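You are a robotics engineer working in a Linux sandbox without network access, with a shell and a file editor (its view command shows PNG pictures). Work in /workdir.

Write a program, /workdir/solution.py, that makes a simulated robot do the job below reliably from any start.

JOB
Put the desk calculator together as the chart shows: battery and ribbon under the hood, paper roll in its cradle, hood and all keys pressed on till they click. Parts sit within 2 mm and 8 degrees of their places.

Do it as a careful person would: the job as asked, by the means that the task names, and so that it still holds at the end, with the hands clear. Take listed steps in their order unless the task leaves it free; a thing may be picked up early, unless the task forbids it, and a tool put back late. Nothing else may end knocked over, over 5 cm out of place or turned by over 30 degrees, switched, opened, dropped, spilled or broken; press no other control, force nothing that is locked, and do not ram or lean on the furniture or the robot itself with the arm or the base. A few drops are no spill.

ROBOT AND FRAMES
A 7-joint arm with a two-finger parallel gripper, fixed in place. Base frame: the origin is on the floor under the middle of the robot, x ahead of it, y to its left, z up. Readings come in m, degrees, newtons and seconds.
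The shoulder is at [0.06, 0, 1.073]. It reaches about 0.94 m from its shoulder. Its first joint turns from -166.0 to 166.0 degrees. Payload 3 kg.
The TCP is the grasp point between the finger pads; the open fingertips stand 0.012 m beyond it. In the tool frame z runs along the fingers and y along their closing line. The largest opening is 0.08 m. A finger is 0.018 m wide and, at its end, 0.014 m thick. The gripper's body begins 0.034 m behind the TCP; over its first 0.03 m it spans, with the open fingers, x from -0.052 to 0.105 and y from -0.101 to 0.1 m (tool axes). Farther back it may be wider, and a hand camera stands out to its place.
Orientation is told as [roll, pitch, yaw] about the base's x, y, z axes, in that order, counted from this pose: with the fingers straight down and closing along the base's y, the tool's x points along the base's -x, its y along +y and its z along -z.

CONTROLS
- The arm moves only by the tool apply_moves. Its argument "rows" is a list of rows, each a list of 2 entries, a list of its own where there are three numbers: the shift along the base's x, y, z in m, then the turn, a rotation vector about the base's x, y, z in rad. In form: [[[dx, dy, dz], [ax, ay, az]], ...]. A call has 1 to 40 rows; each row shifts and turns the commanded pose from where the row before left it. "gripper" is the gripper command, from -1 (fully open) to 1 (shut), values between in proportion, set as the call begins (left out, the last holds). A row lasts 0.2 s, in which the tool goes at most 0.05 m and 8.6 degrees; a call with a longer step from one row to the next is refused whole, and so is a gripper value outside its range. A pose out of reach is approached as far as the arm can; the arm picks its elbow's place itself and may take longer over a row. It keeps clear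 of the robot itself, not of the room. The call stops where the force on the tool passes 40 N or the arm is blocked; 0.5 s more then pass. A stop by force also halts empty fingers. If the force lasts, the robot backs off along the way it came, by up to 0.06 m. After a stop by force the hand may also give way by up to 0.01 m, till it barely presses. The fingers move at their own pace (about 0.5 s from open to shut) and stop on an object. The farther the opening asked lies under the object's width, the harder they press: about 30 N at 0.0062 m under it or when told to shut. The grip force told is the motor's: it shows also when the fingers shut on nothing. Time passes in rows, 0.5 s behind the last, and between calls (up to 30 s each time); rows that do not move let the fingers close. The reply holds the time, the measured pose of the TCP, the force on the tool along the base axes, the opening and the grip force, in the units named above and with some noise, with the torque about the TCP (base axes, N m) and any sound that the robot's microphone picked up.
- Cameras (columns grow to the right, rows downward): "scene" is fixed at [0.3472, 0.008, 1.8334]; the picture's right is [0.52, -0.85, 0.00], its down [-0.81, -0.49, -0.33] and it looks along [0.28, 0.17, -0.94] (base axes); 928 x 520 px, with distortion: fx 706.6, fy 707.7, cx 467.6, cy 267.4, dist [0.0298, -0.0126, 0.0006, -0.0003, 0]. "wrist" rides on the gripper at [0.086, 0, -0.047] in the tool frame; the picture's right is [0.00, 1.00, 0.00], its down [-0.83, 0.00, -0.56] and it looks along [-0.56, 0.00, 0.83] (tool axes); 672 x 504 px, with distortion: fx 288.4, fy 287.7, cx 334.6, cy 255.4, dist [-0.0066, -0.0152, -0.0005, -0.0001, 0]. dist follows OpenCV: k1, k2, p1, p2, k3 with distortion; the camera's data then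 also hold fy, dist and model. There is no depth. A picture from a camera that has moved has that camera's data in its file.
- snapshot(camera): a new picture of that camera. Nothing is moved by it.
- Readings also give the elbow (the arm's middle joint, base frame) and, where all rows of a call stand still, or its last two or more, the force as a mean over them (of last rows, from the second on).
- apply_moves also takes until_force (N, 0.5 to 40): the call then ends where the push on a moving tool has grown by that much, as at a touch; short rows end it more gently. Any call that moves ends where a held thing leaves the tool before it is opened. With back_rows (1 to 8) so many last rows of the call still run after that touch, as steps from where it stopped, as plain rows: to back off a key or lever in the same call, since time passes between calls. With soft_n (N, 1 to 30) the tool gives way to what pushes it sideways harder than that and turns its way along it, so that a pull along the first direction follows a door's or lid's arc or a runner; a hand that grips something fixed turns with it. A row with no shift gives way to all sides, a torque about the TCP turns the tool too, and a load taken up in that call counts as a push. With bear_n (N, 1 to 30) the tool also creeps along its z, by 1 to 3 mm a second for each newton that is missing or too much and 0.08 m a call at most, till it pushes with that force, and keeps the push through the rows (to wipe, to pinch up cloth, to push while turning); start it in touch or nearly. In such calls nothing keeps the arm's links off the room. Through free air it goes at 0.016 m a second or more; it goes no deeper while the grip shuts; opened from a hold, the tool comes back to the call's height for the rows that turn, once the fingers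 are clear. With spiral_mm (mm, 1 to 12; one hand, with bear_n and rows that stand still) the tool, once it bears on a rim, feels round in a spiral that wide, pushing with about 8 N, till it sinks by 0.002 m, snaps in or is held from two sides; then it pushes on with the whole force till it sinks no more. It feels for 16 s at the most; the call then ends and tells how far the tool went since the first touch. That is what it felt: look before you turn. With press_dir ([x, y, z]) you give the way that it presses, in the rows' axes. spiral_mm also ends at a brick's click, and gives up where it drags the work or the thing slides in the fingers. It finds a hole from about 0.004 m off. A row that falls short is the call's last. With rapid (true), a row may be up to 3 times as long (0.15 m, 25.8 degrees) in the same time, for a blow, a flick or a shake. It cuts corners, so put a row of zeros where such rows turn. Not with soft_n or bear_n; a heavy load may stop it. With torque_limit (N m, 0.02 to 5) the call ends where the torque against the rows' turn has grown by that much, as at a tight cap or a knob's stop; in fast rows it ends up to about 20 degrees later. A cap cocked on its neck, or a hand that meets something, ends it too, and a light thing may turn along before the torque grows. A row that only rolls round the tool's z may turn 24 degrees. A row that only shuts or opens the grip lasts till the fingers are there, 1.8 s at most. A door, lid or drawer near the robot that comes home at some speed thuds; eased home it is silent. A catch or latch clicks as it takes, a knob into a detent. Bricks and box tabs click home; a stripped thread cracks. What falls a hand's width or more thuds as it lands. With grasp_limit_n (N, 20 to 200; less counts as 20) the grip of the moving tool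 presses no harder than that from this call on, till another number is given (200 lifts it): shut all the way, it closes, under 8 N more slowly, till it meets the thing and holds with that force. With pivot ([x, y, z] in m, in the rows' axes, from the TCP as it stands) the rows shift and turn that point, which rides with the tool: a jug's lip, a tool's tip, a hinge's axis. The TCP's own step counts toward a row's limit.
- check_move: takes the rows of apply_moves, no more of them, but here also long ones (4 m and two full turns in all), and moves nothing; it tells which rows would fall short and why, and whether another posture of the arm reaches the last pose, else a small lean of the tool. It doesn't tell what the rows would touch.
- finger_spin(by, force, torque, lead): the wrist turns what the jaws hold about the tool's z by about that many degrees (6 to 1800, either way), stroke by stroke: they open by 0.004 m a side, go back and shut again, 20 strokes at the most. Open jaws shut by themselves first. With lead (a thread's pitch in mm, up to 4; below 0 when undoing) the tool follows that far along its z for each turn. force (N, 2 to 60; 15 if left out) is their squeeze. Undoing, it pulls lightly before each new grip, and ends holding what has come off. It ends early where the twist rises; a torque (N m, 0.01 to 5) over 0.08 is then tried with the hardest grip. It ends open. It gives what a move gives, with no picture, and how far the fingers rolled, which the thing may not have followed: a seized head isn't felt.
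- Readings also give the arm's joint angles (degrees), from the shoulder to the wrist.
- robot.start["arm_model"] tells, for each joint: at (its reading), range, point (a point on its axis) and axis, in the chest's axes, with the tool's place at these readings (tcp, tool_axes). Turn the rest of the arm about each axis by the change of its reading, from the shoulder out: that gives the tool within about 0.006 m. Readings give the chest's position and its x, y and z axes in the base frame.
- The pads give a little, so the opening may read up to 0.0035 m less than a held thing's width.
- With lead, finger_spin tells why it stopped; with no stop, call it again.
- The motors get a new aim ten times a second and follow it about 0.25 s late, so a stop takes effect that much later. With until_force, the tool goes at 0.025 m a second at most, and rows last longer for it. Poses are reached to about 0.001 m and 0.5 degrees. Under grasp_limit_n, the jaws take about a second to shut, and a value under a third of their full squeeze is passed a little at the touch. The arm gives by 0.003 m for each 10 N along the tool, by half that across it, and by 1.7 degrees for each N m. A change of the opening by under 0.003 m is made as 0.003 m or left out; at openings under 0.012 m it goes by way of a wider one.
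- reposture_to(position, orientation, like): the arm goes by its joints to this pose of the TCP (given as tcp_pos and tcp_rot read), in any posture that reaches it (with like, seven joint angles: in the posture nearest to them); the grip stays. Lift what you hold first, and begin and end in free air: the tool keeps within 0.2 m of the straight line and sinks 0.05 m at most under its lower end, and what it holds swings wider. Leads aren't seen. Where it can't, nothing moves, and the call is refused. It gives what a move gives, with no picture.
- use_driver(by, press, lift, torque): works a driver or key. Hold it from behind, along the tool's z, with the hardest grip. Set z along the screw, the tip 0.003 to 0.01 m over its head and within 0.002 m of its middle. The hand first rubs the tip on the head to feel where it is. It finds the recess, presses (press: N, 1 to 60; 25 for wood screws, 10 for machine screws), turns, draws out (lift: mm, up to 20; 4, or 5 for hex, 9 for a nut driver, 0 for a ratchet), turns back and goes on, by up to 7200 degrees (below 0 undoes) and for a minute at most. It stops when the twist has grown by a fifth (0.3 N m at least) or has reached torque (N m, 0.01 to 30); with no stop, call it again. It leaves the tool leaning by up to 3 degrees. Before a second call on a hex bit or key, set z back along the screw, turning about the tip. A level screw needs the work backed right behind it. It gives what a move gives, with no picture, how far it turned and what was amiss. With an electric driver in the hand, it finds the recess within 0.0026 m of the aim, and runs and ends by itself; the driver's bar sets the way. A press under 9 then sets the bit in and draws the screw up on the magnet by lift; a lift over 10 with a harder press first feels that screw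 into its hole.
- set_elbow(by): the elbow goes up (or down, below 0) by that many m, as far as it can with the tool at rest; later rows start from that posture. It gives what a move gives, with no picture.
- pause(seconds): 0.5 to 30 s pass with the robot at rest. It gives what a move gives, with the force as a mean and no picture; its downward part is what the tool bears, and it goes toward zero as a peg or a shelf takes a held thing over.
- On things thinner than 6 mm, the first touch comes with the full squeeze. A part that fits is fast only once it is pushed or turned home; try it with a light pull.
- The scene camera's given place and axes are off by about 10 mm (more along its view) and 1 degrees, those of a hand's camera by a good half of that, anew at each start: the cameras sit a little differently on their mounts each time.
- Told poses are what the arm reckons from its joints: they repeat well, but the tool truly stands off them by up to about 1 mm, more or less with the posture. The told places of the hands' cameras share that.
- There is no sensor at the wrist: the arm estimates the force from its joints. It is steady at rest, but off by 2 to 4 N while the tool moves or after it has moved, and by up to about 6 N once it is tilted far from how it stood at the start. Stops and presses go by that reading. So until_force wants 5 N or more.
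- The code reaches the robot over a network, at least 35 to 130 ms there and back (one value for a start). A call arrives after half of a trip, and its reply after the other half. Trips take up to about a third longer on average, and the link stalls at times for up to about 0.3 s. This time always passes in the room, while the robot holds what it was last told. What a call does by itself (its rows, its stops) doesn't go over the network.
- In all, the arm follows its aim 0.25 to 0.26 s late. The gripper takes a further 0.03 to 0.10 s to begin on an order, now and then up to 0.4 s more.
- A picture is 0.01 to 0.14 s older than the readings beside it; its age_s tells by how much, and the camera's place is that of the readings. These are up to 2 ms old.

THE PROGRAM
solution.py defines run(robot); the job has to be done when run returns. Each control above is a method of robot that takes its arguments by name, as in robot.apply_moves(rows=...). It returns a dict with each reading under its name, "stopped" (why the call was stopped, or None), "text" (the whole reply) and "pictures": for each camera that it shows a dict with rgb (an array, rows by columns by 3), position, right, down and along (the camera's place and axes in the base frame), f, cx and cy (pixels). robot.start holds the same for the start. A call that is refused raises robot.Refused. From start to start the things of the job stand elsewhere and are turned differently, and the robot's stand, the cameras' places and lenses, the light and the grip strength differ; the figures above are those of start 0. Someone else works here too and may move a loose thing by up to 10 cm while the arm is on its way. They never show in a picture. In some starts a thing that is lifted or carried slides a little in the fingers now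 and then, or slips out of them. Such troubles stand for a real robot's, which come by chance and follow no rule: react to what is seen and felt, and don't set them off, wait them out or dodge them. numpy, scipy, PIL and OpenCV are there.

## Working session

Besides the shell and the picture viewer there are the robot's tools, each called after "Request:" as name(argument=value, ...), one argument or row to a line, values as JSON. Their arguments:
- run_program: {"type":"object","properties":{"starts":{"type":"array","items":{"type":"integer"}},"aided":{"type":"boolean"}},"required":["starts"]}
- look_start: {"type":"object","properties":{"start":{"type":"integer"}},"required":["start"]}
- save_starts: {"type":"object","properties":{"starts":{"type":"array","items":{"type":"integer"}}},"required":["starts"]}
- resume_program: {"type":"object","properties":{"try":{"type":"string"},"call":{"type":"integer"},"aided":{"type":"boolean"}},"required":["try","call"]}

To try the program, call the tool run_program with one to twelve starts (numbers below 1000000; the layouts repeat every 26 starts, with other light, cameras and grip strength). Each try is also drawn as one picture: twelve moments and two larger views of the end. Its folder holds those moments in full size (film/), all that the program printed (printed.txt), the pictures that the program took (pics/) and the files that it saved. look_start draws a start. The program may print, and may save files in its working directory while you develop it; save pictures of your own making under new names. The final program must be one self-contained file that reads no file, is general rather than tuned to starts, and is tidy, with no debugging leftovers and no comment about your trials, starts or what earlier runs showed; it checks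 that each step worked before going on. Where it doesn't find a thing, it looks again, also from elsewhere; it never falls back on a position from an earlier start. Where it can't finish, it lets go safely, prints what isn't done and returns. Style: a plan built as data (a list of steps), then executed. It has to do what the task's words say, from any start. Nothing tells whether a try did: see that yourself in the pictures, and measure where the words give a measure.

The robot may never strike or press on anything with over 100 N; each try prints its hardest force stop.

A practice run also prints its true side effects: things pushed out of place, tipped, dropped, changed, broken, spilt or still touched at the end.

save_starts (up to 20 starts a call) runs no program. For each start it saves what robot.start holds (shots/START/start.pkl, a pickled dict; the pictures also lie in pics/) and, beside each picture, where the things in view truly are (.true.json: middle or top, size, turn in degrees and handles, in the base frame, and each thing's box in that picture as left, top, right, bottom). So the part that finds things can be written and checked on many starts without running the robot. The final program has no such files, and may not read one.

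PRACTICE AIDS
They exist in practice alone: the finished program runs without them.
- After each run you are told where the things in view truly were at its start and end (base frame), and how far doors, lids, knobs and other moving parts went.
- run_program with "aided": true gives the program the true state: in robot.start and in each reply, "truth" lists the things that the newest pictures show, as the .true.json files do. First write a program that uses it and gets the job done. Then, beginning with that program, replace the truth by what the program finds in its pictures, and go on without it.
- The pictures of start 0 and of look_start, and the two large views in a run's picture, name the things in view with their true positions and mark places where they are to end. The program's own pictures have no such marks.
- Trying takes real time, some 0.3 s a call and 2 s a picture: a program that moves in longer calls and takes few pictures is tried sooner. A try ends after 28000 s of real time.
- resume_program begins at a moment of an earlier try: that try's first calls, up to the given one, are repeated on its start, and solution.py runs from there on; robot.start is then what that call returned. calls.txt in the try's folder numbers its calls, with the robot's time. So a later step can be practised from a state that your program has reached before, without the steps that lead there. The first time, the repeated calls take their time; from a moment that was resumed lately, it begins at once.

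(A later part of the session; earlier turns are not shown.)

```bash
cd /workdir; cat src/60_desk.py
```

```text
# ---------------------------------------------------------------- what is where, and how the hand fits in

GOOD_SCORE = 0.66
BODY_POINTS = np.concatenate([box.points(12 * MM) for box in HAND_BODY])


@lru_cache(maxsize=None)
def hand_points(opening_mm):
    return np.concatenate([BODY_POINTS] + [box.points(5 * MM) for box in finger_boxes(opening_mm * MM)])


def hand(tool, opening):
    """Points on the surface of the hand."""
    return carry(tool, hand_points(round(opening / MM)))


@dataclass
class Grip:
    """The tool's pose in a part's frame; a square grip leaves the part as it lay.

    Any grip serves to "move" the part, some also to "tip" it towards upright or to "seat" it.
    Only a grip round its middle seats it: held by one end, it would swing unfelt at the first touch.
    """
    tool: np.ndarray
    side: int
    depth: float
    cost: float
    square: bool
    purpose: str = "move"

    def width(self, part):
        points = carry(inv(self.tool), part.skin)
        return 2 * np.abs(points[(np.abs(points[:, 0]) < 11 * MM) & (points[:, 2] < FINGERTIP), 1]).max()


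@lru_cache(maxsize=None)
def grips_of(part, face):
    """All the ways to take a part that lies on this face, the plainest first."""
    grips, (lying, size) = [], part.lying_on(face)
    for side, skew, pitch, roll, slide, shallow in product(
            (0, 90, 180, 270), (0, -15, 15, -30, 30, 45), (0, -10, 10, -20, 20, -25, 25, -30, 30, -35, 35, -40, 40, -45, 45),
            (0, -10, 10, -18, 18), (0, -1, 1), (False, True)):
        axis = side // 90 % 2
        depth = part.least_depth if shallow else min(0.45 * size[2], 16 * MM) if face else part.depths[axis]
        length, across = size[axis], size[1 - axis]
        if across < FULL_OPENING - 10 * MM and depth < size[2]:
            tool = (inv(lying) @ pose(yaw=side) @ pose(slide * 0.25 * length, 0, size[2] - depth / 2, skew, pitch, roll)
                    @ FINGERS_DOWN @ pose(z=depth / 2 - FINGERTIP))
            cost = abs(pitch) + 1.5 * abs(skew) + 3 * abs(roll) + 25 * abs(slide) + 45 * shallow + across / (8 * MM)
            grip = Grip(tool, side, depth, cost, skew == roll == 0)
            if grip.square and face:
                held, rest = next(ways_down(part, tool, across + 12 * MM), (lying, lying))
                if tilt_of(rest) < tilt_of(lying) - 45:
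                    grip.purpose, grip.cost = "tip", cost + 1.2 * tilt_and_turn(held, rest)
            elif grip.square and side % 180 in part.closings and not slide and not shallow:
                grip.purpose = "seat"
            grips.append(grip)
    return sorted(grips, key=lambda grip: grip.cost)


@lru_cache(maxsize=None)
def attitudes(part):
    """Poses over the origin in which a part can be let go, each with the one that it falls to; the most upright first."""
    found = []
    for faces in ((0,), (1, 2, 3, 4), (5,)):
        for lean, face, axis in product(sorted(range(-50, 51, 5), key=abs), faces, (0, 1)):
            rest, size = part.lying_on(face)
            if (lean or axis) and abs(lean) < max(np.degrees(np.arctan2(size[axis], size[2])) - 15, 1):
                held = (pose(roll=lean) if axis else pose(pitch=lean)) @ rest
                found.append((raised(held, -carry(held, part.box.corners())[:, 2].min()), rest))
    return found


def ways_down(part, tool_on_part, opening):
    """The attitudes of a held part in which the opened hand stays over the desk."""
    return ((held, rest) for held, rest in attitudes(part)
            if (held @ tool_on_part)[2, 2] < -0.6 and hand(held @ tool_on_part, opening)[:, 2].min() > 1 * MM)


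def nearest(boxes, points):
    return reduce(np.minimum, (box.distance(points) for box in boxes))


class Desk:
    """The places of the calculator, the chart and the parts."""

    def __init__(self):
        self.calculator = self.chart = self.strewn = None
        self.lying, self.seated = {}, []
        self.setbacks = Counter()  # how often a part could not be taken from a side

    @property
    def level(self):
        return self.calculator[2, 3]

    def seat(self, part):
        return self.calculator @ part.seat

    def fitted(self):
        """The seated parts, in the calculator's frame."""
        return [part.box.at(part.seat) for part in self.seated]

    def fixtures(self):
        return [box.at(self.calculator) for box in (DECK, *DISPLAY, BAY, CRADLE, *self.fitted())] + [CHART.at(self.chart)]

    def loose(self, without=None):
        return [part.box.at(frame) for part, frame in self.lying.items() if part is not without]

    def things(self, without=None):
        return self.fixtures() + self.loose(without)

    def stems(self):
        bare = [part for part in PARTS if isinstance(part, Key) and part not in self.seated]
        return [box.at(self.seat(key)) for key in bare for box in STEM]

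    def clearance(self, points, without=None):
        """How far the points stay from everything that stands on the desk, up to 3 cm."""
        least, low, high = 0.03, points.min(0), points.max(0)
        for box in self.things(without) + self.stems() + [CHART_BERTH.at(self.chart)]:
            corners = box.corners()
            if (corners.min(0) < high + least).all() and (corners.max(0) > low - least).all():
                near = points[points[:, 2] < corners[:, 2].max() + least]
                least = min(least, box.distance(near).min(initial=least))
        return least

    def notice(self, pictures, sought=None):
        """Update the loose parts from pictures, beginning with the one that is sought; gives those that were seen."""
        loose, covers = [part for part in PARTS if part not in self.seated], self.fixtures()
        proposals = [sighting for picture in pictures for sighting in propose(picture, loose, covers, self.level)]
        if sought in self.lying:
            proposals.append(Sighting(sought, self.lying[sought], 1.0))
        seen, tried = {}, []
        for guess in sorted(proposals, key=lambda sighting: -sighting.score):
            taken = any(part.box.at(found.frame).distance(raised(guess.frame, 5 * MM)[:3, 3]) < 5 * MM
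                        for part, found in seen.items())
            before = [frame for part, frame in tried if part is guess.part]
            if (guess.score < 0.72 or guess.part in seen or taken or len(before) >= 2 + len(pictures) // 3 + 2 * (guess.part is sought)
                    or any(apart(frame, guess.frame) < 4 * MM for frame in before)):
                continue
            tried.append((guess.part, guess.frame))
            found = examine(pictures, guess.part, guess.frame, covers)
            if found.part in loose and found.score > (seen[found.part].score if found.part in seen else GOOD_SCORE):
                seen[found.part] = found
        for part, found in seen.items():
            self.record(part, found.frame)
        return seen

    def bearers(self, part):
        """What a part can come to rest on: the things that it cannot sink over or into, and those that it can."""
        solid, yielding = [DECK, *DISPLAY], [BAY, CRADLE]
        (yielding if isinstance(part, Hood) else solid).extend(self.fitted())
        return ([box.at(self.calculator) for box in solid] + self.loose(part),
                [box.at(self.calculator) for box in yielding] + self.stems())

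    def resting_places(self, part, spots, height, slack):
        """Where the middle of a part that stands so high may be: on the desk, or within slack of what can bear it."""
        solids, others = self.bearers(part)
        covered = spots[nearest(solids, spots) < slack]
        above = np.concatenate([covered + UP * floor for floor in np.arange(3.5, 68, 3) * MM]) + UP * height / 2
        borne = nearest(solids + others, above) < height / 2 + slack
        middles = np.r_[spots + UP * height / 2, above[borne]]
        return middles[nearest(solids + [CHART.at(self.chart)], middles) > part.size.min() / 2 - 2.5 * MM]

    def hunt(self, pictures, part, middle, reach, ways_up=FLAT, slack=4 * MM):
        """Search round a point for a part by its outline alone, however it lies; gives sightings, the best first."""
        axis = np.arange(-reach, reach, max(2.5 * MM, part.size.min() / 7))
        spots, covers = grid(middle[0] + axis, middle[1] + axis, [self.level]), self.things(part)
        guesses = sweep(pictures, part, ways_up, lambda height: self.resting_places(part, spots, height, slack), covers)
        fits = [fit_anyhow(pictures, part, guess.frame, covers) for guess in guesses]
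        found = []
        for fit in sorted(fits, key=lambda sighting: -sighting.score):
            if self.can_rest(part, fit.frame) and \
                    all(apart(fit.frame @ part.middle, other.frame @ part.middle) > 10 * MM for other in found):
                found.append(fit)
        return found

    def can_rest(self, part, frame):
        """Whether a part in this pose touches something that can bear it, and reaches into nothing."""
        points, (solids, others) = carry(frame, part.skin if part.rounding else part.hull), self.bearers(part)
        gap = min(points[:, 2].min() - self.level, nearest(solids, points).min())
        return (min(gap, CHART.at(self.chart).distance(points).min()) > -3 * MM
                and min(gap, nearest(others, points).min()) < 3 * MM)

    def is_plain(self, frame):
        """Whether a part in this pose lies upright on the desk."""
        return tilt_of(frame) < 7 and abs(frame[2, 3] - self.level) < 3 * MM

    def is_on_seat(self, part):
        """Whether a part that is not yet counted as seated lies on its seat, the right way round."""
        if part not in self.lying:
            return False
        offset = inv(self.seat(part) @ part.middle) @ self.lying[part] @ part.middle
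        aligned = offset.diagonal().min() if part.printed else abs(offset[0, 0])
        return np.linalg.norm(offset[:2, 3]) < 2.8 * MM and abs(offset[2, 3]) < 4 * MM and aligned > np.cos(np.radians(12))

    def record(self, part, frame):
        """Note where a part lies, and forget whatever was thought to lie there."""
        box = part.box.at(frame)
        self.lying = {other: place for other, place in self.lying.items()
                      if box.distance(raised(place, 5 * MM)[:3, 3]) > 2 * MM}
        self.lying[part] = frame

    def settle(self, part, planned, tolerance):
        """Whether a part still lies as was planned for; one without print is counted the same way round."""
        if not part.printed:
            self.lying[part] = min((self.lying[part] @ pose(yaw=turn) for turn in part.turns),
                                   key=lambda frame: tilt_and_turn(frame, planned))
        return apart(self.lying[part], planned) < tolerance and tilt_and_turn(self.lying[part], planned) < 8

    def release_pose(self, part, tool_on_part, width):
        """The lowest pose of the tool over the seat at which the fingers can open, if there is one."""
        for turn in (0,) if part.printed else part.turns:
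            tool = self.seat(part) @ pose(yaw=turn) @ tool_on_part
            if reachable(tool) and reachable(raised(tool, 0.04)):
                for height in np.arange(part.rest, part.let_go - 0.4 * MM, 0.5 * MM):
                    if self.clearance(hand(raised(tool, height), width + 6 * MM), part) > 0.6 * MM:
                        return raised(tool, height)
        return None

    def opening_for(self, part, frame, grip):
        """The opening with which the fingers pass the part and its neighbours, and the room that is left."""
        tool, width = frame @ grip.tool, grip.width(part)
        for opening in (width + 12 * MM, width + 6 * MM):
            points = hand(tool, opening)
            if opening > FULL_OPENING or points[:, 2].min() < self.level + 2 * MM:
                continue
            room = self.clearance(points, part)
            if (room > (opening - width) / 3 or opening < width + 7 * MM) and \
                    part.box.at(frame).distance(carry(tool, BODY_POINTS)).min() > 2 * MM:
                return opening, room
        return None, -1.0

    def choose_grip(self, part, frame, purpose):
        """The plainest grip for a purpose that the arm reaches and that touches nothing else, with its opening."""
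        best, best_cost = None, np.inf
        for grip in grips_of(part, face_of(frame)):
            if grip.cost >= best_cost:
                break
            tool = frame @ grip.tool
            if purpose not in ("move", grip.purpose) or not (reachable(tool) and reachable(raised(tool, 0.05))):
                continue
            opening, room = self.opening_for(part, frame, grip)
            if room < 1 * MM:
                continue
            cost = grip.cost + 4 * max(0, 5 - room / MM) + 25 * self.setbacks[part, grip.side]
            if purpose == "seat":
                release = self.release_pose(part, grip.tool, grip.width(part))
                if release is None:
                    continue
                cost += (release[2, 3] - (self.seat(part) @ grip.tool)[2, 3]) / MM
            if cost < best_cost:
                best, best_cost = (grip, opening), cost
        return best

    def in_the_way(self, part):
        """A loose part that keeps the hand from this one, if there is such a part and it can be moved."""
        frame, everything, blocker = self.lying[part], self.lying, None
        neighbours = sorted(everything, key=lambda other: apart(everything[other], frame))[1:5]
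        for count in range(len(neighbours) + 1):
            self.lying = {other: place for other, place in everything.items() if other not in neighbours[:count]}
            if self.choose_grip(part, frame, "move"):
                blocker = neighbours[count - 1] if count else None
                break
        self.lying = everything
        return blocker if blocker and self.choose_grip(blocker, everything[blocker], "move") else None

    def free_place(self, part, tool, tool_on_part, opening, away_from):
        """A pose among the strewn parts in which to let go of the held part, and the one that it then comes to."""
        corners = self.strewn.points
        spots = grid(*[np.arange(low, high, 0.015) for low, high in zip(corners.min(0), corners.max(0))])
        spots = spots[self.strewn.find_simplex(spots) >= 0]
        room = nearest(self.things(part), np.c_[spots, np.full(len(spots), self.level + 5 * MM)])
        far = np.linalg.norm(spots - SHOULDER[:2], axis=1)
        cost = np.linalg.norm(spots - tool[:2, 3], axis=1) + 4 * np.maximum(far - 0.74, 0) \
            + 6 * np.maximum(part.size[:2].max() / 2 + 0.03 - room, 0)
        if away_from is not None:
            cost += 6 * np.maximum(0.2 - np.linalg.norm(spots - away_from[:2, 3], axis=1), 0)
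        for held, rest in islice(ways_down(part, tool_on_part, opening), 8):
            fallback = None
            for spot, turn in product(spots[np.argsort(cost)[:120]], (0, 30, -30, 60, -60, 90, -90, 135, -135, 180)):
                site = pose(*spot, self.level, heading(tool) - heading(held @ tool_on_part) + turn)
                goal = site @ held @ tool_on_part
                if reachable(goal) and reachable(raised(goal, 0.05)) and \
                        self.clearance(np.r_[hand(goal, opening), carry(site @ held, part.skin)], part) > 6 * MM:
                    fallback = fallback or (site @ held, site @ rest)
                    if self.choose_grip(part, site @ rest, "tip" if face_of(rest) else "seat"):
                        return site @ held, site @ rest
            if fallback:
                return fallback
        raise Trouble(f"there is no room to put down the {part.name}")

    def route(self, start, goal, points, stride, without=None):
        """Poses from start to goal in one arch, as low as lets given points of the hand and its load pass everything."""
        line = way(start, goal, stride)
        lowest = []
        for tool in line[:-1]:
            lift = max(0, self.level + 10 * MM - carry(tool, points)[:, 2].min())
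            while lift < 0.25 and self.clearance(carry(raised(tool, lift), points), without) < 9 * MM:
                lift += 6 * MM
            lowest.append(tool[2, 3] + lift if lift else self.level)
        line = [start, *line]
        heights = maximum_filter1d(np.r_[self.level, lowest, self.level], 3)
        heights = np.maximum(heights, [tool[2, 3] for tool in line])
        heights = np.minimum(np.maximum.accumulate(heights), np.maximum.accumulate(heights[::-1])[::-1])
        return [raised(tool, height - tool[2, 3]) for tool, height in zip(line, heights)] + [goal]
```

```bash
cd /workdir; sed -n 1,240p src/70_job.py
```

```text
# ---------------------------------------------------------------- the steps

# The hand's turn, height, pitch and shift towards the robot in the views that tell how its camera sits.
CALIBRATION_VIEWS = [(0, 0.15, 0, 0), (-75, 0.14, 0, 0), (-30, 0.11, 0, 0), (0, 0.13, 20, 0.05),
                     (75, 0.14, 0, 0), (150, 0.15, 0, 0), (0, 0.12, -15, 0)]
# Where the hand stands to look over the desk, along and before the foot of the chart.
STATIONS = [(-0.42, -0.08), (-0.42, -0.2), (-0.28, -0.2), (-0.28, -0.08), (-0.1, -0.26),
            (0.1, -0.2), (0.1, -0.08), (0.25, -0.08), (0.25, -0.2), (0.38, -0.2), (0.38, -0.08)]
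LOOK_HEIGHT = 0.055    # of the hand over a part that it has just left
NEAR_ENOUGH = 1.1 * MM  # a part that is seen farther from its place is drawn there


def within_reach(point):
    """The nearest point at that height which the arm reaches with the fingers straight down."""
    offset, rise = point[:2] - SHOULDER[:2], point[2] + HAND_LENGTH - SHOULDER[2]
    radius = WRIST_OFFSET + np.sqrt(0.7 ** 2 - rise ** 2)
    return np.r_[SHOULDER[:2] + offset * min(1, radius / np.linalg.norm(offset)), point[2]]


def backed_off(frame, grip, gap):
    """The tool's pose with the fingertips so far over the upper face of a part that is to be gripped."""
    return frame @ pose(*FACES[face_of(frame)][2, :3] * (grip.depth + gap)) @ grip.tool


class Job:
    """The actions that the plan is made of."""

    def __init__(self, robot):
        self.arm, self.desk = Arm(robot), Desk()
        self.held = self.tool_on_part = None

    # ---- getting to know the desk

    def find_calculator(self):
        """Find the calculator in the scene picture, with the arm swung aside if it hides it, then from above."""
        arm, desk = self.arm, self.desk
        for swing in (0, 25, -50):
            arm.move(pose(*SHOULDER, swing) @ pose(*-SHOULDER) @ arm.aim)
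            scene = arm.overview()
            frame = spot_calculator(scene, np.array([0.3, 0.2, NOMINAL_DESK]), 0.7, 0.007, range(0, 360, 8))
            if frame is not None:
                desk.calculator, desk.chart = frame, spot_chart([scene], frame[:3, 3])[1]
                return self.relocate_calculator()
        raise Trouble("the calculator is not in the scene camera's view")

    def relocate_calculator(self):
        """Look from above for the calculator, round its last place."""
        desk, middle = self.desk, self.desk.calculator[:3, 3]
        for turn in (0, 155, 80):
            picture = self.view(carry(pose(*middle, azimuth(middle) + turn), [-0.03, 0, 0.25]), turn)
            spotted = spot_calculator(picture, middle, 0.18, 0.005, range(0, 360, 5), desk.fitted(), self.load())
            for guess in [desk.calculator] if spotted is None else [spotted, desk.calculator]:
                frame, share, _ = fit_calculator([picture], guess, desk.fitted(), self.load(), (16, 8, 4, 2))
                if share > 0.7:
                    desk.calculator = frame
                    return
        raise Trouble("the calculator is not where it was thought to be")

    def calibrate(self):
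        arm, desk, pictures, frames = self.arm, self.desk, [], []
        arm.mount = np.eye(4)
        self.relocate_calculator()
        bearing = azimuth(desk.calculator[:3, 3])
        for turn, height, pitch, back in CALIBRATION_VIEWS:
            above = pose(*carry(desk.calculator, [-0.02, -0.04, height]), bearing + turn)
            arm.move(hand_at(carry(above, [-back, 0, 0]), bearing + turn, pitch), settle=2)
            picture = arm.look()
            frame = spot_calculator(picture, desk.calculator[:3, 3], 0.04, 0.003, yaw_of(desk.calculator) + np.array([-2, 0, 2]))
            if frame is None:
                continue
            pictures.append(picture)
            frames.append(fit_calculator([picture], frame, reaches=(16, 8, 4, 2))[0])
            if len(pictures) >= 3:
                arm.mount, desk.calculator = fit_mount(pictures, frames, arm.mount)
                frames = [fit_calculator([view], desk.calculator)[0] for view in pictures]
        fits = [fit_calculator([view], desk.calculator) for view in pictures]
        if len(fits) < 5 or any(share < 0.7 or apart(frame, desk.calculator) > 1.2 * MM for frame, share, _ in fits):
            raise Trouble("the views of the calculator do not agree")

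    def find_chart(self):
        """Find exactly where the chart stands, from high over the calculator."""
        desk, middle = self.desk, self.desk.calculator[:3, 3]
        covers = [box.at(desk.calculator) for box in (DECK, *DISPLAY)]
        for ahead, height in ((0.04, 0.33), (-0.05, 0.3), (0.0, 0.38)):
            pictures = [self.view(carry(pose(*middle, azimuth(middle)), [ahead, side, height]), 0) for side in (-0.16, 0.0)]
            score, frame = spot_chart(pictures, middle, covers)
            if score > 0.7:
                desk.chart = frame
                return self.check_calculator(pictures[-1]) or self.relocate_calculator()
        raise Trouble("the chart could not be made out")

    def survey(self, wanted=None):
        """Look over the desk, from other sides too if parts are missing."""
        desk, pictures = self.desk, []
        missing, middle = [wanted] if wanted else PARTS, carry(desk.chart, [0, -0.15, 0])
        for turn, height in ((0, 0.17), (155, 0.14), (80, 0.14)):
            pictures += [self.view(carry(desk.chart, [x, y - (0.1 if turn else 0), height]), turn) for x, y in STATIONS]
            desk.notice(pictures[-len(STATIONS):], wanted)
            missing = [part for part in missing if part not in desk.lying and not self.track_down(part, pictures, middle, 0.6)]
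            if not missing:
                break
        if desk.strewn is None and len(desk.lying) > 3:
            desk.strewn = Delaunay([frame[:2, 3] for frame in desk.lying.values()])
        if desk.strewn is None:
            raise Trouble("the parts could not be found")
        if wanted in missing:
            raise Missing(f"the {wanted.name} could not be found")

    def check_calculator(self, picture):
        """Follow the calculator as the hand sees it from here; gives whether it is still about where it was."""
        desk = self.desk
        covers = self.load() + desk.loose()
        for reaches in ((4, 2), (18, 9, 4, 2)):
            frame, share, hits = fit_calculator([picture], desk.calculator, desk.fitted(), covers, reaches)
            if share > 0.75:
                desk.calculator = frame if hits > 25 else desk.calculator
                return True
        return False

    def load(self):
        """The box of the held part, if there is one."""
        return [self.held.box.at(self.arm.tool @ inv(self.tool_on_part))] if self.held else []

    # ---- handling

    def travel(self, goal, opening=None):
        arm, part = self.arm, self.held
        points = hand(np.eye(4), max(arm.opening, opening or 0))
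        if part:
            points = np.r_[points, carry(inv(self.tool_on_part), part.skin)]
        stride = 0.025 if part else 0.04
        arm.move(*self.desk.route(arm.aim, goal, points, 0.8 * stride, part), opening=opening, stride=stride, settle=2)

    def view(self, point, turn):
        """A picture taken with the hand at a point, or as close over it as there is room."""
        point = within_reach(point)
        tool = hand_at(point, azimuth(point) + turn)
        while self.desk.clearance(hand(tool, FULL_OPENING)) < 0.02:
            tool = raised(tool, 0.02)
        if not self.held:
            self.keep_posture()
        self.travel(tool, None if self.held else FULL_OPENING)
        return self.arm.look()

    def rise(self, height):
        self.arm.move(raised(self.arm.aim, height))

    def keep_posture(self):
        """Straighten the arm, well clear of the desk, if it needs that."""
        if self.arm.askew:
            bearing = azimuth(self.desk.calculator[:3, 3])
            self.travel(hand_at(carry(pose(*SHOULDER[:2], self.desk.level, bearing), [0.48, 0, 0.26]), bearing))
            self.arm.straighten()

    def find(self, part):
        """Look for a part round the place where it was last, then all over the desk."""
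        desk, pictures = self.desk, []
        if part in desk.lying:
            last = desk.lying.pop(part)[:3, 3]
            for turn in (0, -80, 80, 160):
                pictures.append(self.view(np.r_[last[:2], desk.level + 0.17], turn))
                if part in desk.notice(pictures[-1:], part):
                    return
            if self.track_down(part, pictures, last, 0.17) or self.track_down(part, pictures, last, 0.11, LEANING):
                return
        self.survey(part)

    def track_down(self, part, pictures, middle, reach, ways_up=FLAT):
        """Go to whatever has the part's outline in the pictures; gives whether one of these things is the part."""
        sightings = self.desk.hunt(pictures, part, middle, reach, ways_up)[:3]
        return any(self.study(part, sighting.frame) for sighting in sightings if sighting.score > 0.85 * part.plainness)

    def study(self, part, frame):
        """Look from close by and all round at where a part may lie, however it lies; gives whether it is there."""
        desk, middle = self.desk, (frame @ part.middle)[:3, 3]
        desk.lying[part] = frame
        pictures = [self.view(carry(pose(*middle, azimuth(middle) + turn), [-0.02, 0, 0.1]), turn) for turn in (-90, 0, 90, 180)]
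        del desk.lying[part]
        if part in desk.notice(pictures, part):
            return True
        found = desk.hunt(pictures, part, middle, 0.025, FLAT + LEANING, slack=np.inf)
        if not found or found[0].score < part.plainness:
            return False
        frame = found[0].frame
        desk.record(part, pose(*frame[:3, 3], yaw_of(frame)) if desk.is_plain(frame) else frame)
        return True

    def look_closer(self, part):
        """Study the part where it is thought to lie, and look for it if it is not there; gives whether it was."""
        last = self.desk.lying[part]
        there = self.study(part, last)
        if not there:
            self.desk.lying[part] = last
            self.find(part)
        return there

    def plan_grip(self, part):
        desk, frame = self.desk, self.desk.lying[part]
        purpose = "seat" if desk.is_plain(frame) else "tip" if face_of(frame) else "move"
        choice = desk.choose_grip(part, frame, purpose) or desk.choose_grip(part, frame, "move")
        if choice is None:
            raise Trouble(f"the hand cannot get at the {part.name}")
        return choice

    def lookout(self, part, tool, opening):
        """A pose over the tool's from which the camera sees all of the part, as nearly from above as can be."""
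        for ahead in np.arange(0.06, -0.05, -0.015):
            above = pose(*-ahead * unit(tool[:2, 0]), 0.1) @ tool
            in_view = carry(inv(above) @ self.desk.lying[part], part.hull)[:, 0].max() < CAMERA_OFFSET
            if in_view and reachable(above) and self.desk.clearance(hand(above, opening)) > 0.02:
                return above
        return raised(tool, 0.1)

    def close_in(self, part):
        """Look at an upright part from high and from low; gives the grip if it lies as was thought."""
        arm, desk, planned = self.arm, self.desk, self.desk.lying[part]
        grip, opening = self.plan_grip(part)
        self.travel(self.lookout(part, planned @ grip.tool, opening), opening)
        high = arm.look()
        if part not in desk.notice([high], part):
            self.find(part)
            desk.setbacks[part, grip.side] += apart(desk.lying[part], planned) < 5 * MM
        elif desk.settle(part, planned, 5 * MM):
            planned = desk.lying[part]
            self.travel(backed_off(planned, grip, 0.025))
            low = arm.look()
            found = examine([high, low], part, planned, desk.things(part))
            alone = examine([low], part, found.frame, desk.things(part))
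            if found.score > GOOD_SCORE and found.part not in desk.seated and apart(alone.frame, found.frame) < 2 * MM:
                desk.record(found.part, pose(*found.frame[:3, 3], yaw_of(found.frame)))
                if found.part is part and desk.settle(part, planned, 3 * MM):
                    return grip
            else:
                desk.setbacks[part, grip.side] += 1
                self.look_closer(part)
        return None

    def close_in_on_stray(self, part):
        """Study a part that has tipped or lies on something; gives the grip if it is still there as the hand comes."""
```

```bash
cd /workdir; sed -n 240,470p src/70_job.py; cat dev/hooks.py
```

```text
        """Study a part that has tipped or lies on something; gives the grip if it is still there as the hand comes."""
        desk = self.desk
        if self.look_closer(part) and not desk.is_plain(desk.lying[part]):
            planned = desk.lying[part]
            grip, opening = self.plan_grip(part)
            self.travel(backed_off(planned, grip, 0.025), opening)
            frame, share = fit_part([self.arm.look()], part, planned, desk.things(part), ON_SEAT, with_print=False)
            if share > 0.7 * part.plainness and apart(frame, planned) < 3 * MM:
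                return grip
            desk.setbacks[part, grip.side] += 1
        return None

    def approach(self, part):
        """Bring the open hand over the part; gives the grip."""
        for _ in range(6):
            self.keep_posture()
            if part not in self.desk.lying:
                self.find(part)
            frame, blocker = self.desk.lying[part], self.desk.in_the_way(part)
            if blocker:
                self.pick(blocker)
                self.set_down(away_from=frame)
                continue
            grip = self.close_in(part) if self.desk.is_plain(frame) else self.close_in_on_stray(part)
            if grip:
                return grip
        raise Trouble(f"the {part.name} could not be made out")

    def pick(self, part):
        """Take a part; gives whether it can be seated as it is held."""
        arm, desk = self.arm, self.desk
        grip = self.approach(part)
        goal = desk.lying[part] @ grip.tool
        arm.move(backed_off(desk.lying[part], grip, 0.012), settle=0)
        if arm.feel(goal, stride=4 * MM) > 2 * MM:
            desk.setbacks[part, grip.side] += 1
            raise Trouble(f"the fingers met something beside the {part.name}")
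        arm.set_opening(0)
        if not (grip.width(part) if grip.square else part.size.min()) - 4 * MM < arm.opening < grip.width(part) + 4 * MM:
            arm.set_opening(grip.width(part) + 8 * MM)
            raise Trouble(f"the fingers missed the {part.name}")
        offset = (inv(arm.tool) @ goal)[:3, 3] * [1, 0, 1]
        self.held, self.tool_on_part, arm.clicked = part, grip.tool @ pose(*-offset), False
        return desk.is_plain(desk.lying.pop(part)) and grip.purpose == "seat" and \
            desk.release_pose(part, self.tool_on_part, arm.opening + 1 * MM) is not None

    def set_down(self, away_from=None):
        """Put the held part on a free spot of the desk, as upright as the hand can turn it."""
        arm, desk, part = self.arm, self.desk, self.held
        opening = min(arm.opening + 10 * MM, FULL_OPENING)
        place, rest = desk.free_place(part, arm.tool, self.tool_on_part, opening, away_from)
        goal = place @ self.tool_on_part
        self.travel(raised(goal, 0.012))
        arm.feel(raised(goal, -0.5 * MM), force=6, stride=2 * MM)
        self.let_go(opening, rest)
        self.rise(0.04)

    def let_go(self, opening, rest):
        self.arm.set_opening(opening)
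        self.desk.record(self.held, rest)
        self.held = None

    def check_hold(self, picture):
        """Make sure that the held part has not slid, and note where the camera sees it between the fingers."""
        part, tool = self.held, self.arm.tool
        expected, axes = tool @ inv(self.tool_on_part), np.abs(self.tool_on_part[:3, :3])
        leeway = np.r_[axes @ [1 * MM, 1 * MM, 3 * MM], axes @ [0.01, 0.1, 0.01]]
        frame, share = fit_part([picture], part, expected, leeway=leeway, reaches=(10, 5, 2))
        if share > 0.6:
            moved = (carry(frame, part.hull) - carry(expected, part.hull)) @ tool[:3, :3]
            rays = unit(carry(expected, part.hull) - picture.eye) @ tool[:3, :3]
            if np.linalg.norm(np.cross(moved, rays), axis=1).mean() > part.play:
                raise Trouble(f"the {part.name} slid in the fingers")
            sideways = moved.mean(0) - rays.mean(0) * moved[:, 2].mean() / rays[:, 2].mean()
            self.tool_on_part = self.tool_on_part @ pose(*-np.clip(sideways * [0.5, 1, 0], -1 * MM, 1 * MM))

    def height_over_seat(self):
        return (self.arm.tool @ inv(self.tool_on_part))[2, 3] - self.desk.seat(self.held)[2, 3]

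    def insert(self, part):
        """Carry the part over its seat, let the seat guide it in, and let go."""
        arm, desk = self.arm, self.desk
        width = arm.opening + 1 * MM
        release = inv(desk.calculator) @ desk.release_pose(part, self.tool_on_part, width) @ inv(self.tool_on_part)
        lift = part.entry + part.seat[2, 3] - release[2, 3]
        self.travel(raised(desk.calculator @ release @ self.tool_on_part, lift + 0.015))
        picture = arm.look()
        self.check_hold(picture)
        if not self.check_calculator(picture):
            self.relocate_calculator()
            self.travel(raised(desk.calculator @ release @ self.tool_on_part, lift + 0.015))
        goal = desk.calculator @ release @ self.tool_on_part
        arm.move(raised(goal, lift + 4 * MM), settle=0)
        if arm.feel(goal, force=8, stride=1.5 * MM) > 0.8 * MM and self.height_over_seat() > 3 * MM:
            arm.feel_round()
            arm.follow([raised(arm.aim, max(goal[2, 3] - arm.aim[2, 3], 0))] * 2)
        self.require_hold()
        if self.height_over_seat() > part.let_go + 0.3 * MM:
            raise Trouble(f"the {part.name} does not go in")
        self.let_go(width + 6 * MM, raised(desk.seat(part), part.rest))
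        arm.move(raised(arm.aim, LOOK_HEIGHT), settle=2)

    def require_hold(self):
        if self.arm.opening < self.held.size.min() - 4 * MM:
            raise Trouble(f"the {self.held.name} slipped out of the fingers")

    def seen_near_seat(self, part, pictures, height=0.0):
        """The pose in which the pictures show the part about its seat, the right way round, if they do."""
        covers = [other.box.at(self.desk.seat(other)) for other in self.desk.seated if other is not part]
        frame, share = fit_part(pictures, part, raised(self.desk.seat(part), height), covers, ON_SEAT)
        seen = print_match(pictures, part, frame, covers) > 0.5 if part.printed else share > 0.3
        return frame if seen else None

    def inspect(self, part):
        """Make sure that the part under the hand lies on its seat; gives how far off it is."""
        desk, picture = self.desk, self.arm.look()
        self.check_calculator(picture)
        frame = self.seen_near_seat(part, [picture], part.rest)
        if frame is not None:
            desk.record(part, frame)
        if frame is None or not desk.is_on_seat(part):
            self.look_closer(part)
        if not desk.is_on_seat(part):
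            raise Trouble(f"the {part.name} is not on its seat")
        return apart(desk.lying[part], desk.seat(part))

    def pressing_pose(self, part):
        """The pose of the shut hand on the seated part, turned no more than it must be."""
        point = carry(self.desk.seat(part), [0, 0, part.height + FINGERTIP])
        for turn in (0, 30, -30, 60, -60, 90, -90, 135, -135, 180):
            tool = hand_at(point, heading(self.arm.aim) + turn)
            if reachable(tool) and self.desk.clearance(carry(tool, BODY_POINTS)) > 4 * MM:
                return tool
        raise Trouble(f"there is no room to press the {part.name}")

    def trim(self, part):
        """Draw the part under the fingertips to where it belongs, as far as its seat gives it play."""
        arm, seat, frame = self.arm, self.desk.seat(part), self.desk.lying[part]
        shift, turn = (seat - frame)[:2, 3], (yaw_of(inv(frame) @ seat) + 90) % 180 - 90
        shift *= (not part.clicks and np.linalg.norm(shift) > NEAR_ENOUGH)
        turn *= abs(turn) > 2.5
        if shift.any() or turn:
            resting = raised(arm.aim, -2 * MM)
            arm.follow([resting] * 2 + [hand_at(resting[:3, 3] + [*shift, 0], heading(resting) + turn)] * 3)

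    def press(self, part):
        """Push the part home with the shut fingers, till it clicks if it is one that does."""
        arm, home = self.arm, self.pressing_pose(part)
        self.travel(raised(home, 11 * MM), opening=0)
        if arm.feel(raised(home, -2 * MM), force=6, stride=2 * MM) < 6 * MM:
            at_touch = arm.force
            self.trim(part)
            for _ in range(8):
                if arm.clicked or arm.force[2] > part.firmness - 3:
                    break
                arm.bear_down(np.clip((part.firmness - arm.force[2]) / 3, 1, 3) * MM, (arm.force - at_touch)[:2])
        is_home = arm.tool[2, 3] - home[2, 3] < 2 * MM and (arm.clicked or not part.clicks)
        arm.move(raised(arm.aim, LOOK_HEIGHT), settle=2)
        if not is_home:
            self.look_closer(part)
            raise Trouble(f"the {part.name} did not go home")

    def look_over(self):
        """Pictures of the calculator from two sides."""
        middle = carry(self.desk.calculator, [-0.01, -0.01, 0.17])
        pictures = [self.view(carry(pose(*middle, azimuth(middle)), [ahead, 0, 0]), turn)
                    for turn, ahead in ((0, 0.05), (150, -0.05))]
        self.check_calculator(pictures[-1])
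        return pictures

    def take_for_seating(self, part):
        """Pick the part up, putting it down again in a better way for as long as it cannot be seated as it is held."""
        for _ in range(5):
            if self.held:
                self.set_down()
            if self.pick(part):
                return
        raise Trouble(f"no grip was found from which the {part.name} can be seated")

    def install(self, part):
        desk = self.desk
        if not desk.is_on_seat(part):
            self.take_for_seating(part)
            self.insert(part)
            if not isinstance(part, Hood):  # the clear hood is better felt than seen
                self.inspect(part)
        for _ in range(3 if part.firmness else 0):
            self.press(part)
            if part.clicks or self.inspect(part) < NEAR_ENOUGH:
                break
        desk.seated.append(part)
        del desk.lying[part]
        self.arm.clicked = False

    def review(self):
        pictures, wrong = self.look_over(), []
        for part in self.desk.seated:
            if not isinstance(part, (Battery, Ribbon)):
                frame, seat = self.seen_near_seat(part, pictures), self.desk.seat(part)
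                if frame is None or apart(frame, seat) > 2 * MM or tilt_and_turn(frame, seat) > 8:
                    wrong.append(part.name)
        if wrong:
            raise Trouble("not seen in its place: " + ", ".join(wrong))

    def recover(self):
        """Get clear after trouble, with nothing in the hand."""
        arm, desk = self.arm, self.desk
        if self.held and arm.opening < 5 * MM:
            desk.lying[self.held] = pose(*arm.tool[:2, 3], desk.level)
            lost, self.held = self.held, None
            self.find(lost)
        else:
            self.rise(0.03)
            if self.held:
                self.set_down()
            self.keep_posture()

    def withdraw(self):
        """Leave the hand open and clear; what it still holds is first lowered onto whatever is below."""
        arm = self.arm
        if self.held:
            for _ in range(4):
                if arm.feel(raised(arm.aim, -0.1), force=6) > 2 * MM:
                    break
            arm.set_opening(arm.opening + 8 * MM)
        self.rise(max(0, NOMINAL_DESK + 0.2 - arm.aim[2, 3]))
        arm.set_opening(FULL_OPENING)

# ======== dev hooks
import pickle,time,traceback,functools
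import warnings; warnings.simplefilter("ignore")
CAP=2000
LOG=[];OUT=open('dev.txt','w');JOB=[None];T0=time.time();CALLS=[0]
def say(*a):
    print(*a,file=OUT,flush=True)
def fp(F,ref=None):
    if F is None: return 'None'
    if ref is not None: F=inv(ref)@F
    r=Rotation.from_matrix(F[:3,:3]).as_euler('xyz',degrees=True)
    return '[%.2f %.2f %.2f | %.1f %.1f %.1f]'%(*F[:3,3]*1e3,*r)
def calc():
    j=JOB[0]; return j.desk.calculator if j is not None and j.desk.calculator is not None else np.eye(4)
_send=Arm.follow
def send(self,rows,opening=None,**o):
    r=_send(self,rows,opening,**o); s=self.state; CALLS[0]+=1
    e=(inv(calc())@self.tool-inv(calc())@rows[-1])[:3,3]*1e3
    say('   #%d t%.0f n%d'%(CALLS[0],s['time_s'],len(rows)),'' if opening is None else 'op%.0f'%(opening*1e3),'uf' if 'until_force' in o else 'spiral' if o else '',fp(self.tool@FINGERS_DOWN,calc()),'e(%.1f %.1f %.1f)'%tuple(e),'w%.1f'%(s['width']*1e3),'F(%.0f %.0f %.0f)'%tuple(s.get('mean force',s['force'])),'q(%.0f %.0f %.0f)'%tuple(s['joint angles'][i] for i in (0,2,6)),s.get('heard',''),'TOUCH '+r[14:50] if r and "row's line" in r else r or '')
    return r
Arm.follow=send
def look(self):
    data=self.robot.snapshot(camera="wrist"); CALLS[0]+=1
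    j=JOB[0]; d=dict(data['pictures']['wrist']); rgb=d.pop('rgb')
    LOG.append(dict(data=d,jpg=cv2.imencode('.png',np.asarray(rgb))[1],tool=self.tool,opening=self.opening,truth=data.get('truth'),tag='/'.join(STACK),mount=self.mount,calc=j.desk.calculator,held=j.held and j.held.name,hold=j.tool_on_part,seated=[p.name for p in j.desk.seated],lying={p.name:f for p,f in j.desk.lying.items()}))
    say('   #%d look %d'%(CALLS[0],len(LOG)-1))
    hand = finger_boxes(self.opening + 1 * MM) + HAND_BODY[:1]
    return Picture(data['pictures']['wrist'], self.mount, [box.at(self.tool) for box in hand])
Arm.look=look
_ov=Arm.overview
def overview(self):
    CALLS[0]+=1; return _ov(self)
Arm.overview=overview
_st=Arm.straighten
def straighten(self):
    CALLS[0]+=1; _st(self); say('   #%d STRAIGHTEN'%CALLS[0],self.state['joint angles'],self.state['stopped'])
Arm.straighten=straighten
STACK=[]
def wrap(cls,name,show=None,stack=True):
    f=getattr(cls,name)
    @functools.wraps(f)
    def g(self,*a,**k):
        if cls is Job: JOB[0]=self
        if time.time()-T0>CAP: raise RuntimeError('time cap')
        label=name+''.join(':'+x.name for x in a if isinstance(x,Part))
        if stack: STACK.append(label); say(' '*len(STACK)+label,'real %.0f'%(time.time()-T0))
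        try:
            r=f(self,*a,**k)
            if show and (name!='in_the_way' or r): say('     ->',name,show(self,r,*a))
            return r
        except Trouble as t:
            say('     TROUBLE',label,t); raise
        except Exception:
            say('     CRASH',traceback.format_exc()); raise
        finally:
            if stack: STACK.pop()
    setattr(cls,name,g)
for n in ('find_calculator','find_chart','relocate_calculator','survey','install','set_down','insert','press','withdraw','approach','recover','find','inspect','review','track_down','trim'):
    if hasattr(Job,n): wrap(Job,n)
wrap(Job,'calibrate',lambda j,r:(np.round(untwist(j.arm.mount)*[1e3,1e3,1e3,57.3,57.3,57.3],2),fp(j.desk.calculator),fp(j.desk.chart,j.desk.calculator)))
wrap(Job,'pick',lambda j,r,*a:fp(j.tool_on_part@FINGERS_DOWN)+str(r))
wrap(Job,'study',lambda j,r,p,f:(r,fp(f),fp(j.desk.lying.get(p))))
wrap(Desk,'hunt',lambda d,r,pics,p,*a:[('%.2f'%s.score,fp(s.frame)) for s in r[:3]],False)
wrap(Desk,'in_the_way',lambda d,r,*a:r and r.name,False)
wrap(Desk,'free_place',lambda d,r,*a:(fp(r[0]),fp(r[1])),False)
wrap(Job,'plan_grip',lambda j,r,*a:(fp(r[0].tool@FINGERS_DOWN),r[0].purpose,round(r[1]*1e3),round(r[0].cost)),False)
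wrap(Job,'seen_near_seat',lambda j,r,*a:(a[0].name,r is not None),False)
wrap(Desk,'notice',lambda d,r,*a:' '.join('%s:%.2f'%(p.name,s.score) for p,s in r.items()),False)
INN=[0]
_n=Desk.notice
def notice(self,p,*a):
    INN[0]=1
    try: return _n(self,p,*a)
    finally: INN[0]=0
Desk.notice=notice
def wrapf(name,show):
    f=globals()[name]
    def g(*a,**k):
        r=f(*a,**k); t=show(r,*a)
        if t: say('     ->',name,t)
        return r
    globals()[name]=g
wrapf('fit_calculator',lambda r,p,s,*a:None if 'calibrate' in STACK else (fp(r[0],s),round(r[1],2),r[2]))
wrapf('spot_chart',lambda r,*a:('%.2f'%r[0],fp(r[1],calc())))
wrapf('examine',lambda r,p,part,f,c:(r.part.name,round(float(r.score),2),fp(r.frame,f)) if STACK[-1][:4]=='appr' and not INN[0] else None)
wrapf('fit_part',lambda r,p,part,f,*a:(fp(r[0],f),round(r[1],2),round(float(print_match(p,part,r[0])),2)) if STACK and (STACK[-1].split(':')[0] in('insert','install','inspect','review') or len(a)>1 and a[1] is ON_SEAT) else None)
PLAN=[Step(s.task,getattr(Job,s.action.__name__),s.arguments,s.vital) for s in PLAN]
_run=run
def run(robot):
    try: _run(robot)
    except Exception: say(traceback.format_exc()); print(traceback.format_exc()[-600:])
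    j=JOB[0]
    pickle.dump(dict(log=LOG,mount=j.arm.mount,calc=j.desk.calculator,chart=j.desk.chart),open('log.pkl','wb'))
    print('seated',len(j.desk.seated),'real %.0f'%(time.time()-T0))
```

```bash
cd /workdir; cp -r src /tmp/src_before_ctx6; awk 'length>120{print FILENAME": "FNR": "length}' src/*.py; cat dev/exp6.py; cat dev/x2.py
```

```text
src/25_parts.py: 7: 137
src/25_parts.py: 8: 134
src/25_parts.py: 12: 135
src/25_parts.py: 13: 125
src/25_parts.py: 17: 186
src/25_parts.py: 19: 149
src/25_parts.py: 20: 165
src/25_parts.py: 22: 169
src/30_picture.py: 129: 128
src/30_picture.py: 139: 122
src/35_edges.py: 34: 126
src/35_edges.py: 81: 123
src/45_strays.py: 8: 124
src/45_strays.py: 72: 127
src/45_strays.py: 75: 127
src/60_desk.py: 42: 125
src/60_desk.py: 64: 122
src/60_desk.py: 105: 122
src/60_desk.py: 138: 135
src/60_desk.py: 195: 123
src/60_desk.py: 294: 121
src/70_job.py: 69: 129
src/70_job.py: 86: 124
src/70_job.py: 100: 127
src/70_job.py: 178: 129
src/70_job.py: 278: 121
# deliberate drops of the later keys over the key plate; battery set in off centre
CAP=3600
_ins=Job.insert; DONE=set(); RNG=[None]
def insert(self,part):
    arm,desk=self.arm,self.desk
    if RNG[0] is None: RNG[0]=np.random.default_rng(int(abs(desk.calculator[0,3])*1e6)+SEED)
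    rng=RNG[0]
    if part in DONE or not isinstance(part,Key) or rng.random()>PDROP(PARTS.index(part)-4):
        DONE.add(part); return _ins(self,part)
    DONE.add(part)
    here=arm.tool[:3,3].copy(); seat=desk.seat(part)[:3,3]
    back=unit((here-seat)*[1,1,0]); p=seat+back*rng.uniform(0.003,0.07)+UP*0.034
    goal=pose(*p-seat)@desk.seat(part)@self.tool_on_part
    start=pose(*back*0.035)@goal
    while desk.clearance(np.r_[hand(start,0.03),carry(start@inv(self.tool_on_part),part.skin)],part)<0.009: start=raised(start,0.005); goal=raised(goal,0.005)
    self.travel(start)
    arm.follow(arm.path([pose(*-back*0.03)@goal],0.018),opening=arm.opening+0.012)
    arm.aim=arm.tool
    arm.set_opening(0)
    say('   DROPPED',part.name)
    raise Trouble('test drop')
Job.insert=insert
SEED=0
PDROP=lambda k:0.2 if k<7 else 0.55
# end offsets in the frame given by the seated keys' true places
exec(open('dev/lib.py').read())
for run in sys.argv[1:]:
  for d in sorted(glob.glob(f'runs/{run}*')):
    try: L=pickle.load(open(d+'/log.pkl','rb'))['log']
    except Exception: continue
    T={}
    for e in L[-2:]:
        if e['truth'] and 'review' in e['tag']: T.update({t['name']:t for t in e['truth']})
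    if not T: continue
    get=lambda n:next((t for k,t in T.items() if k.startswith(NAMES[n])),None)
    ks=[(p,get(p.name)) for p in PARTS if isinstance(p,Key) and get(p.name)]
    c0=T['desk calculator']
    def F(p): return pose(p[0],p[1],0.78,p[2])
    r=least_squares(lambda q:np.concatenate([(carry(F(q),p.seat[:3,3])[:2]-t['centre'][:2])*1e3 for p,t in ks]+[[(q[2]-c0['yaw'])/1.0]]),[*c0['centre'][:2],c0['yaw']],loss='soft_l1'); C=F(r.x)
    s=d[5:]+' calc(%.1f %.1f)'%tuple(carry(inv(C),c0['centre'])[:2]*1e3)
    for n,ref in(('battery',(65,-65,45.2)),('ribbon',(65,-13,45.2)),('roll',(65,66,62))):
        t=get(n)
        if t: s+=' | %s (%4.1f %4.1f %4.1f) y%3.0f t%d'%(n[:3],*(carry(inv(C),t['centre'])*1e3-ref),(t['yaw']-r.x[2]+90)%180-90,t['tilt'] if n!='roll' else 0)
    ys=[round((t['yaw']-r.x[2]+180)%360-180) for p,t in ks]
    print(s,'| keys',sorted(ys,key=abs)[::-1][:4],'zmax',max(t['centre'][2] for p,t in ks),len(ks))
```

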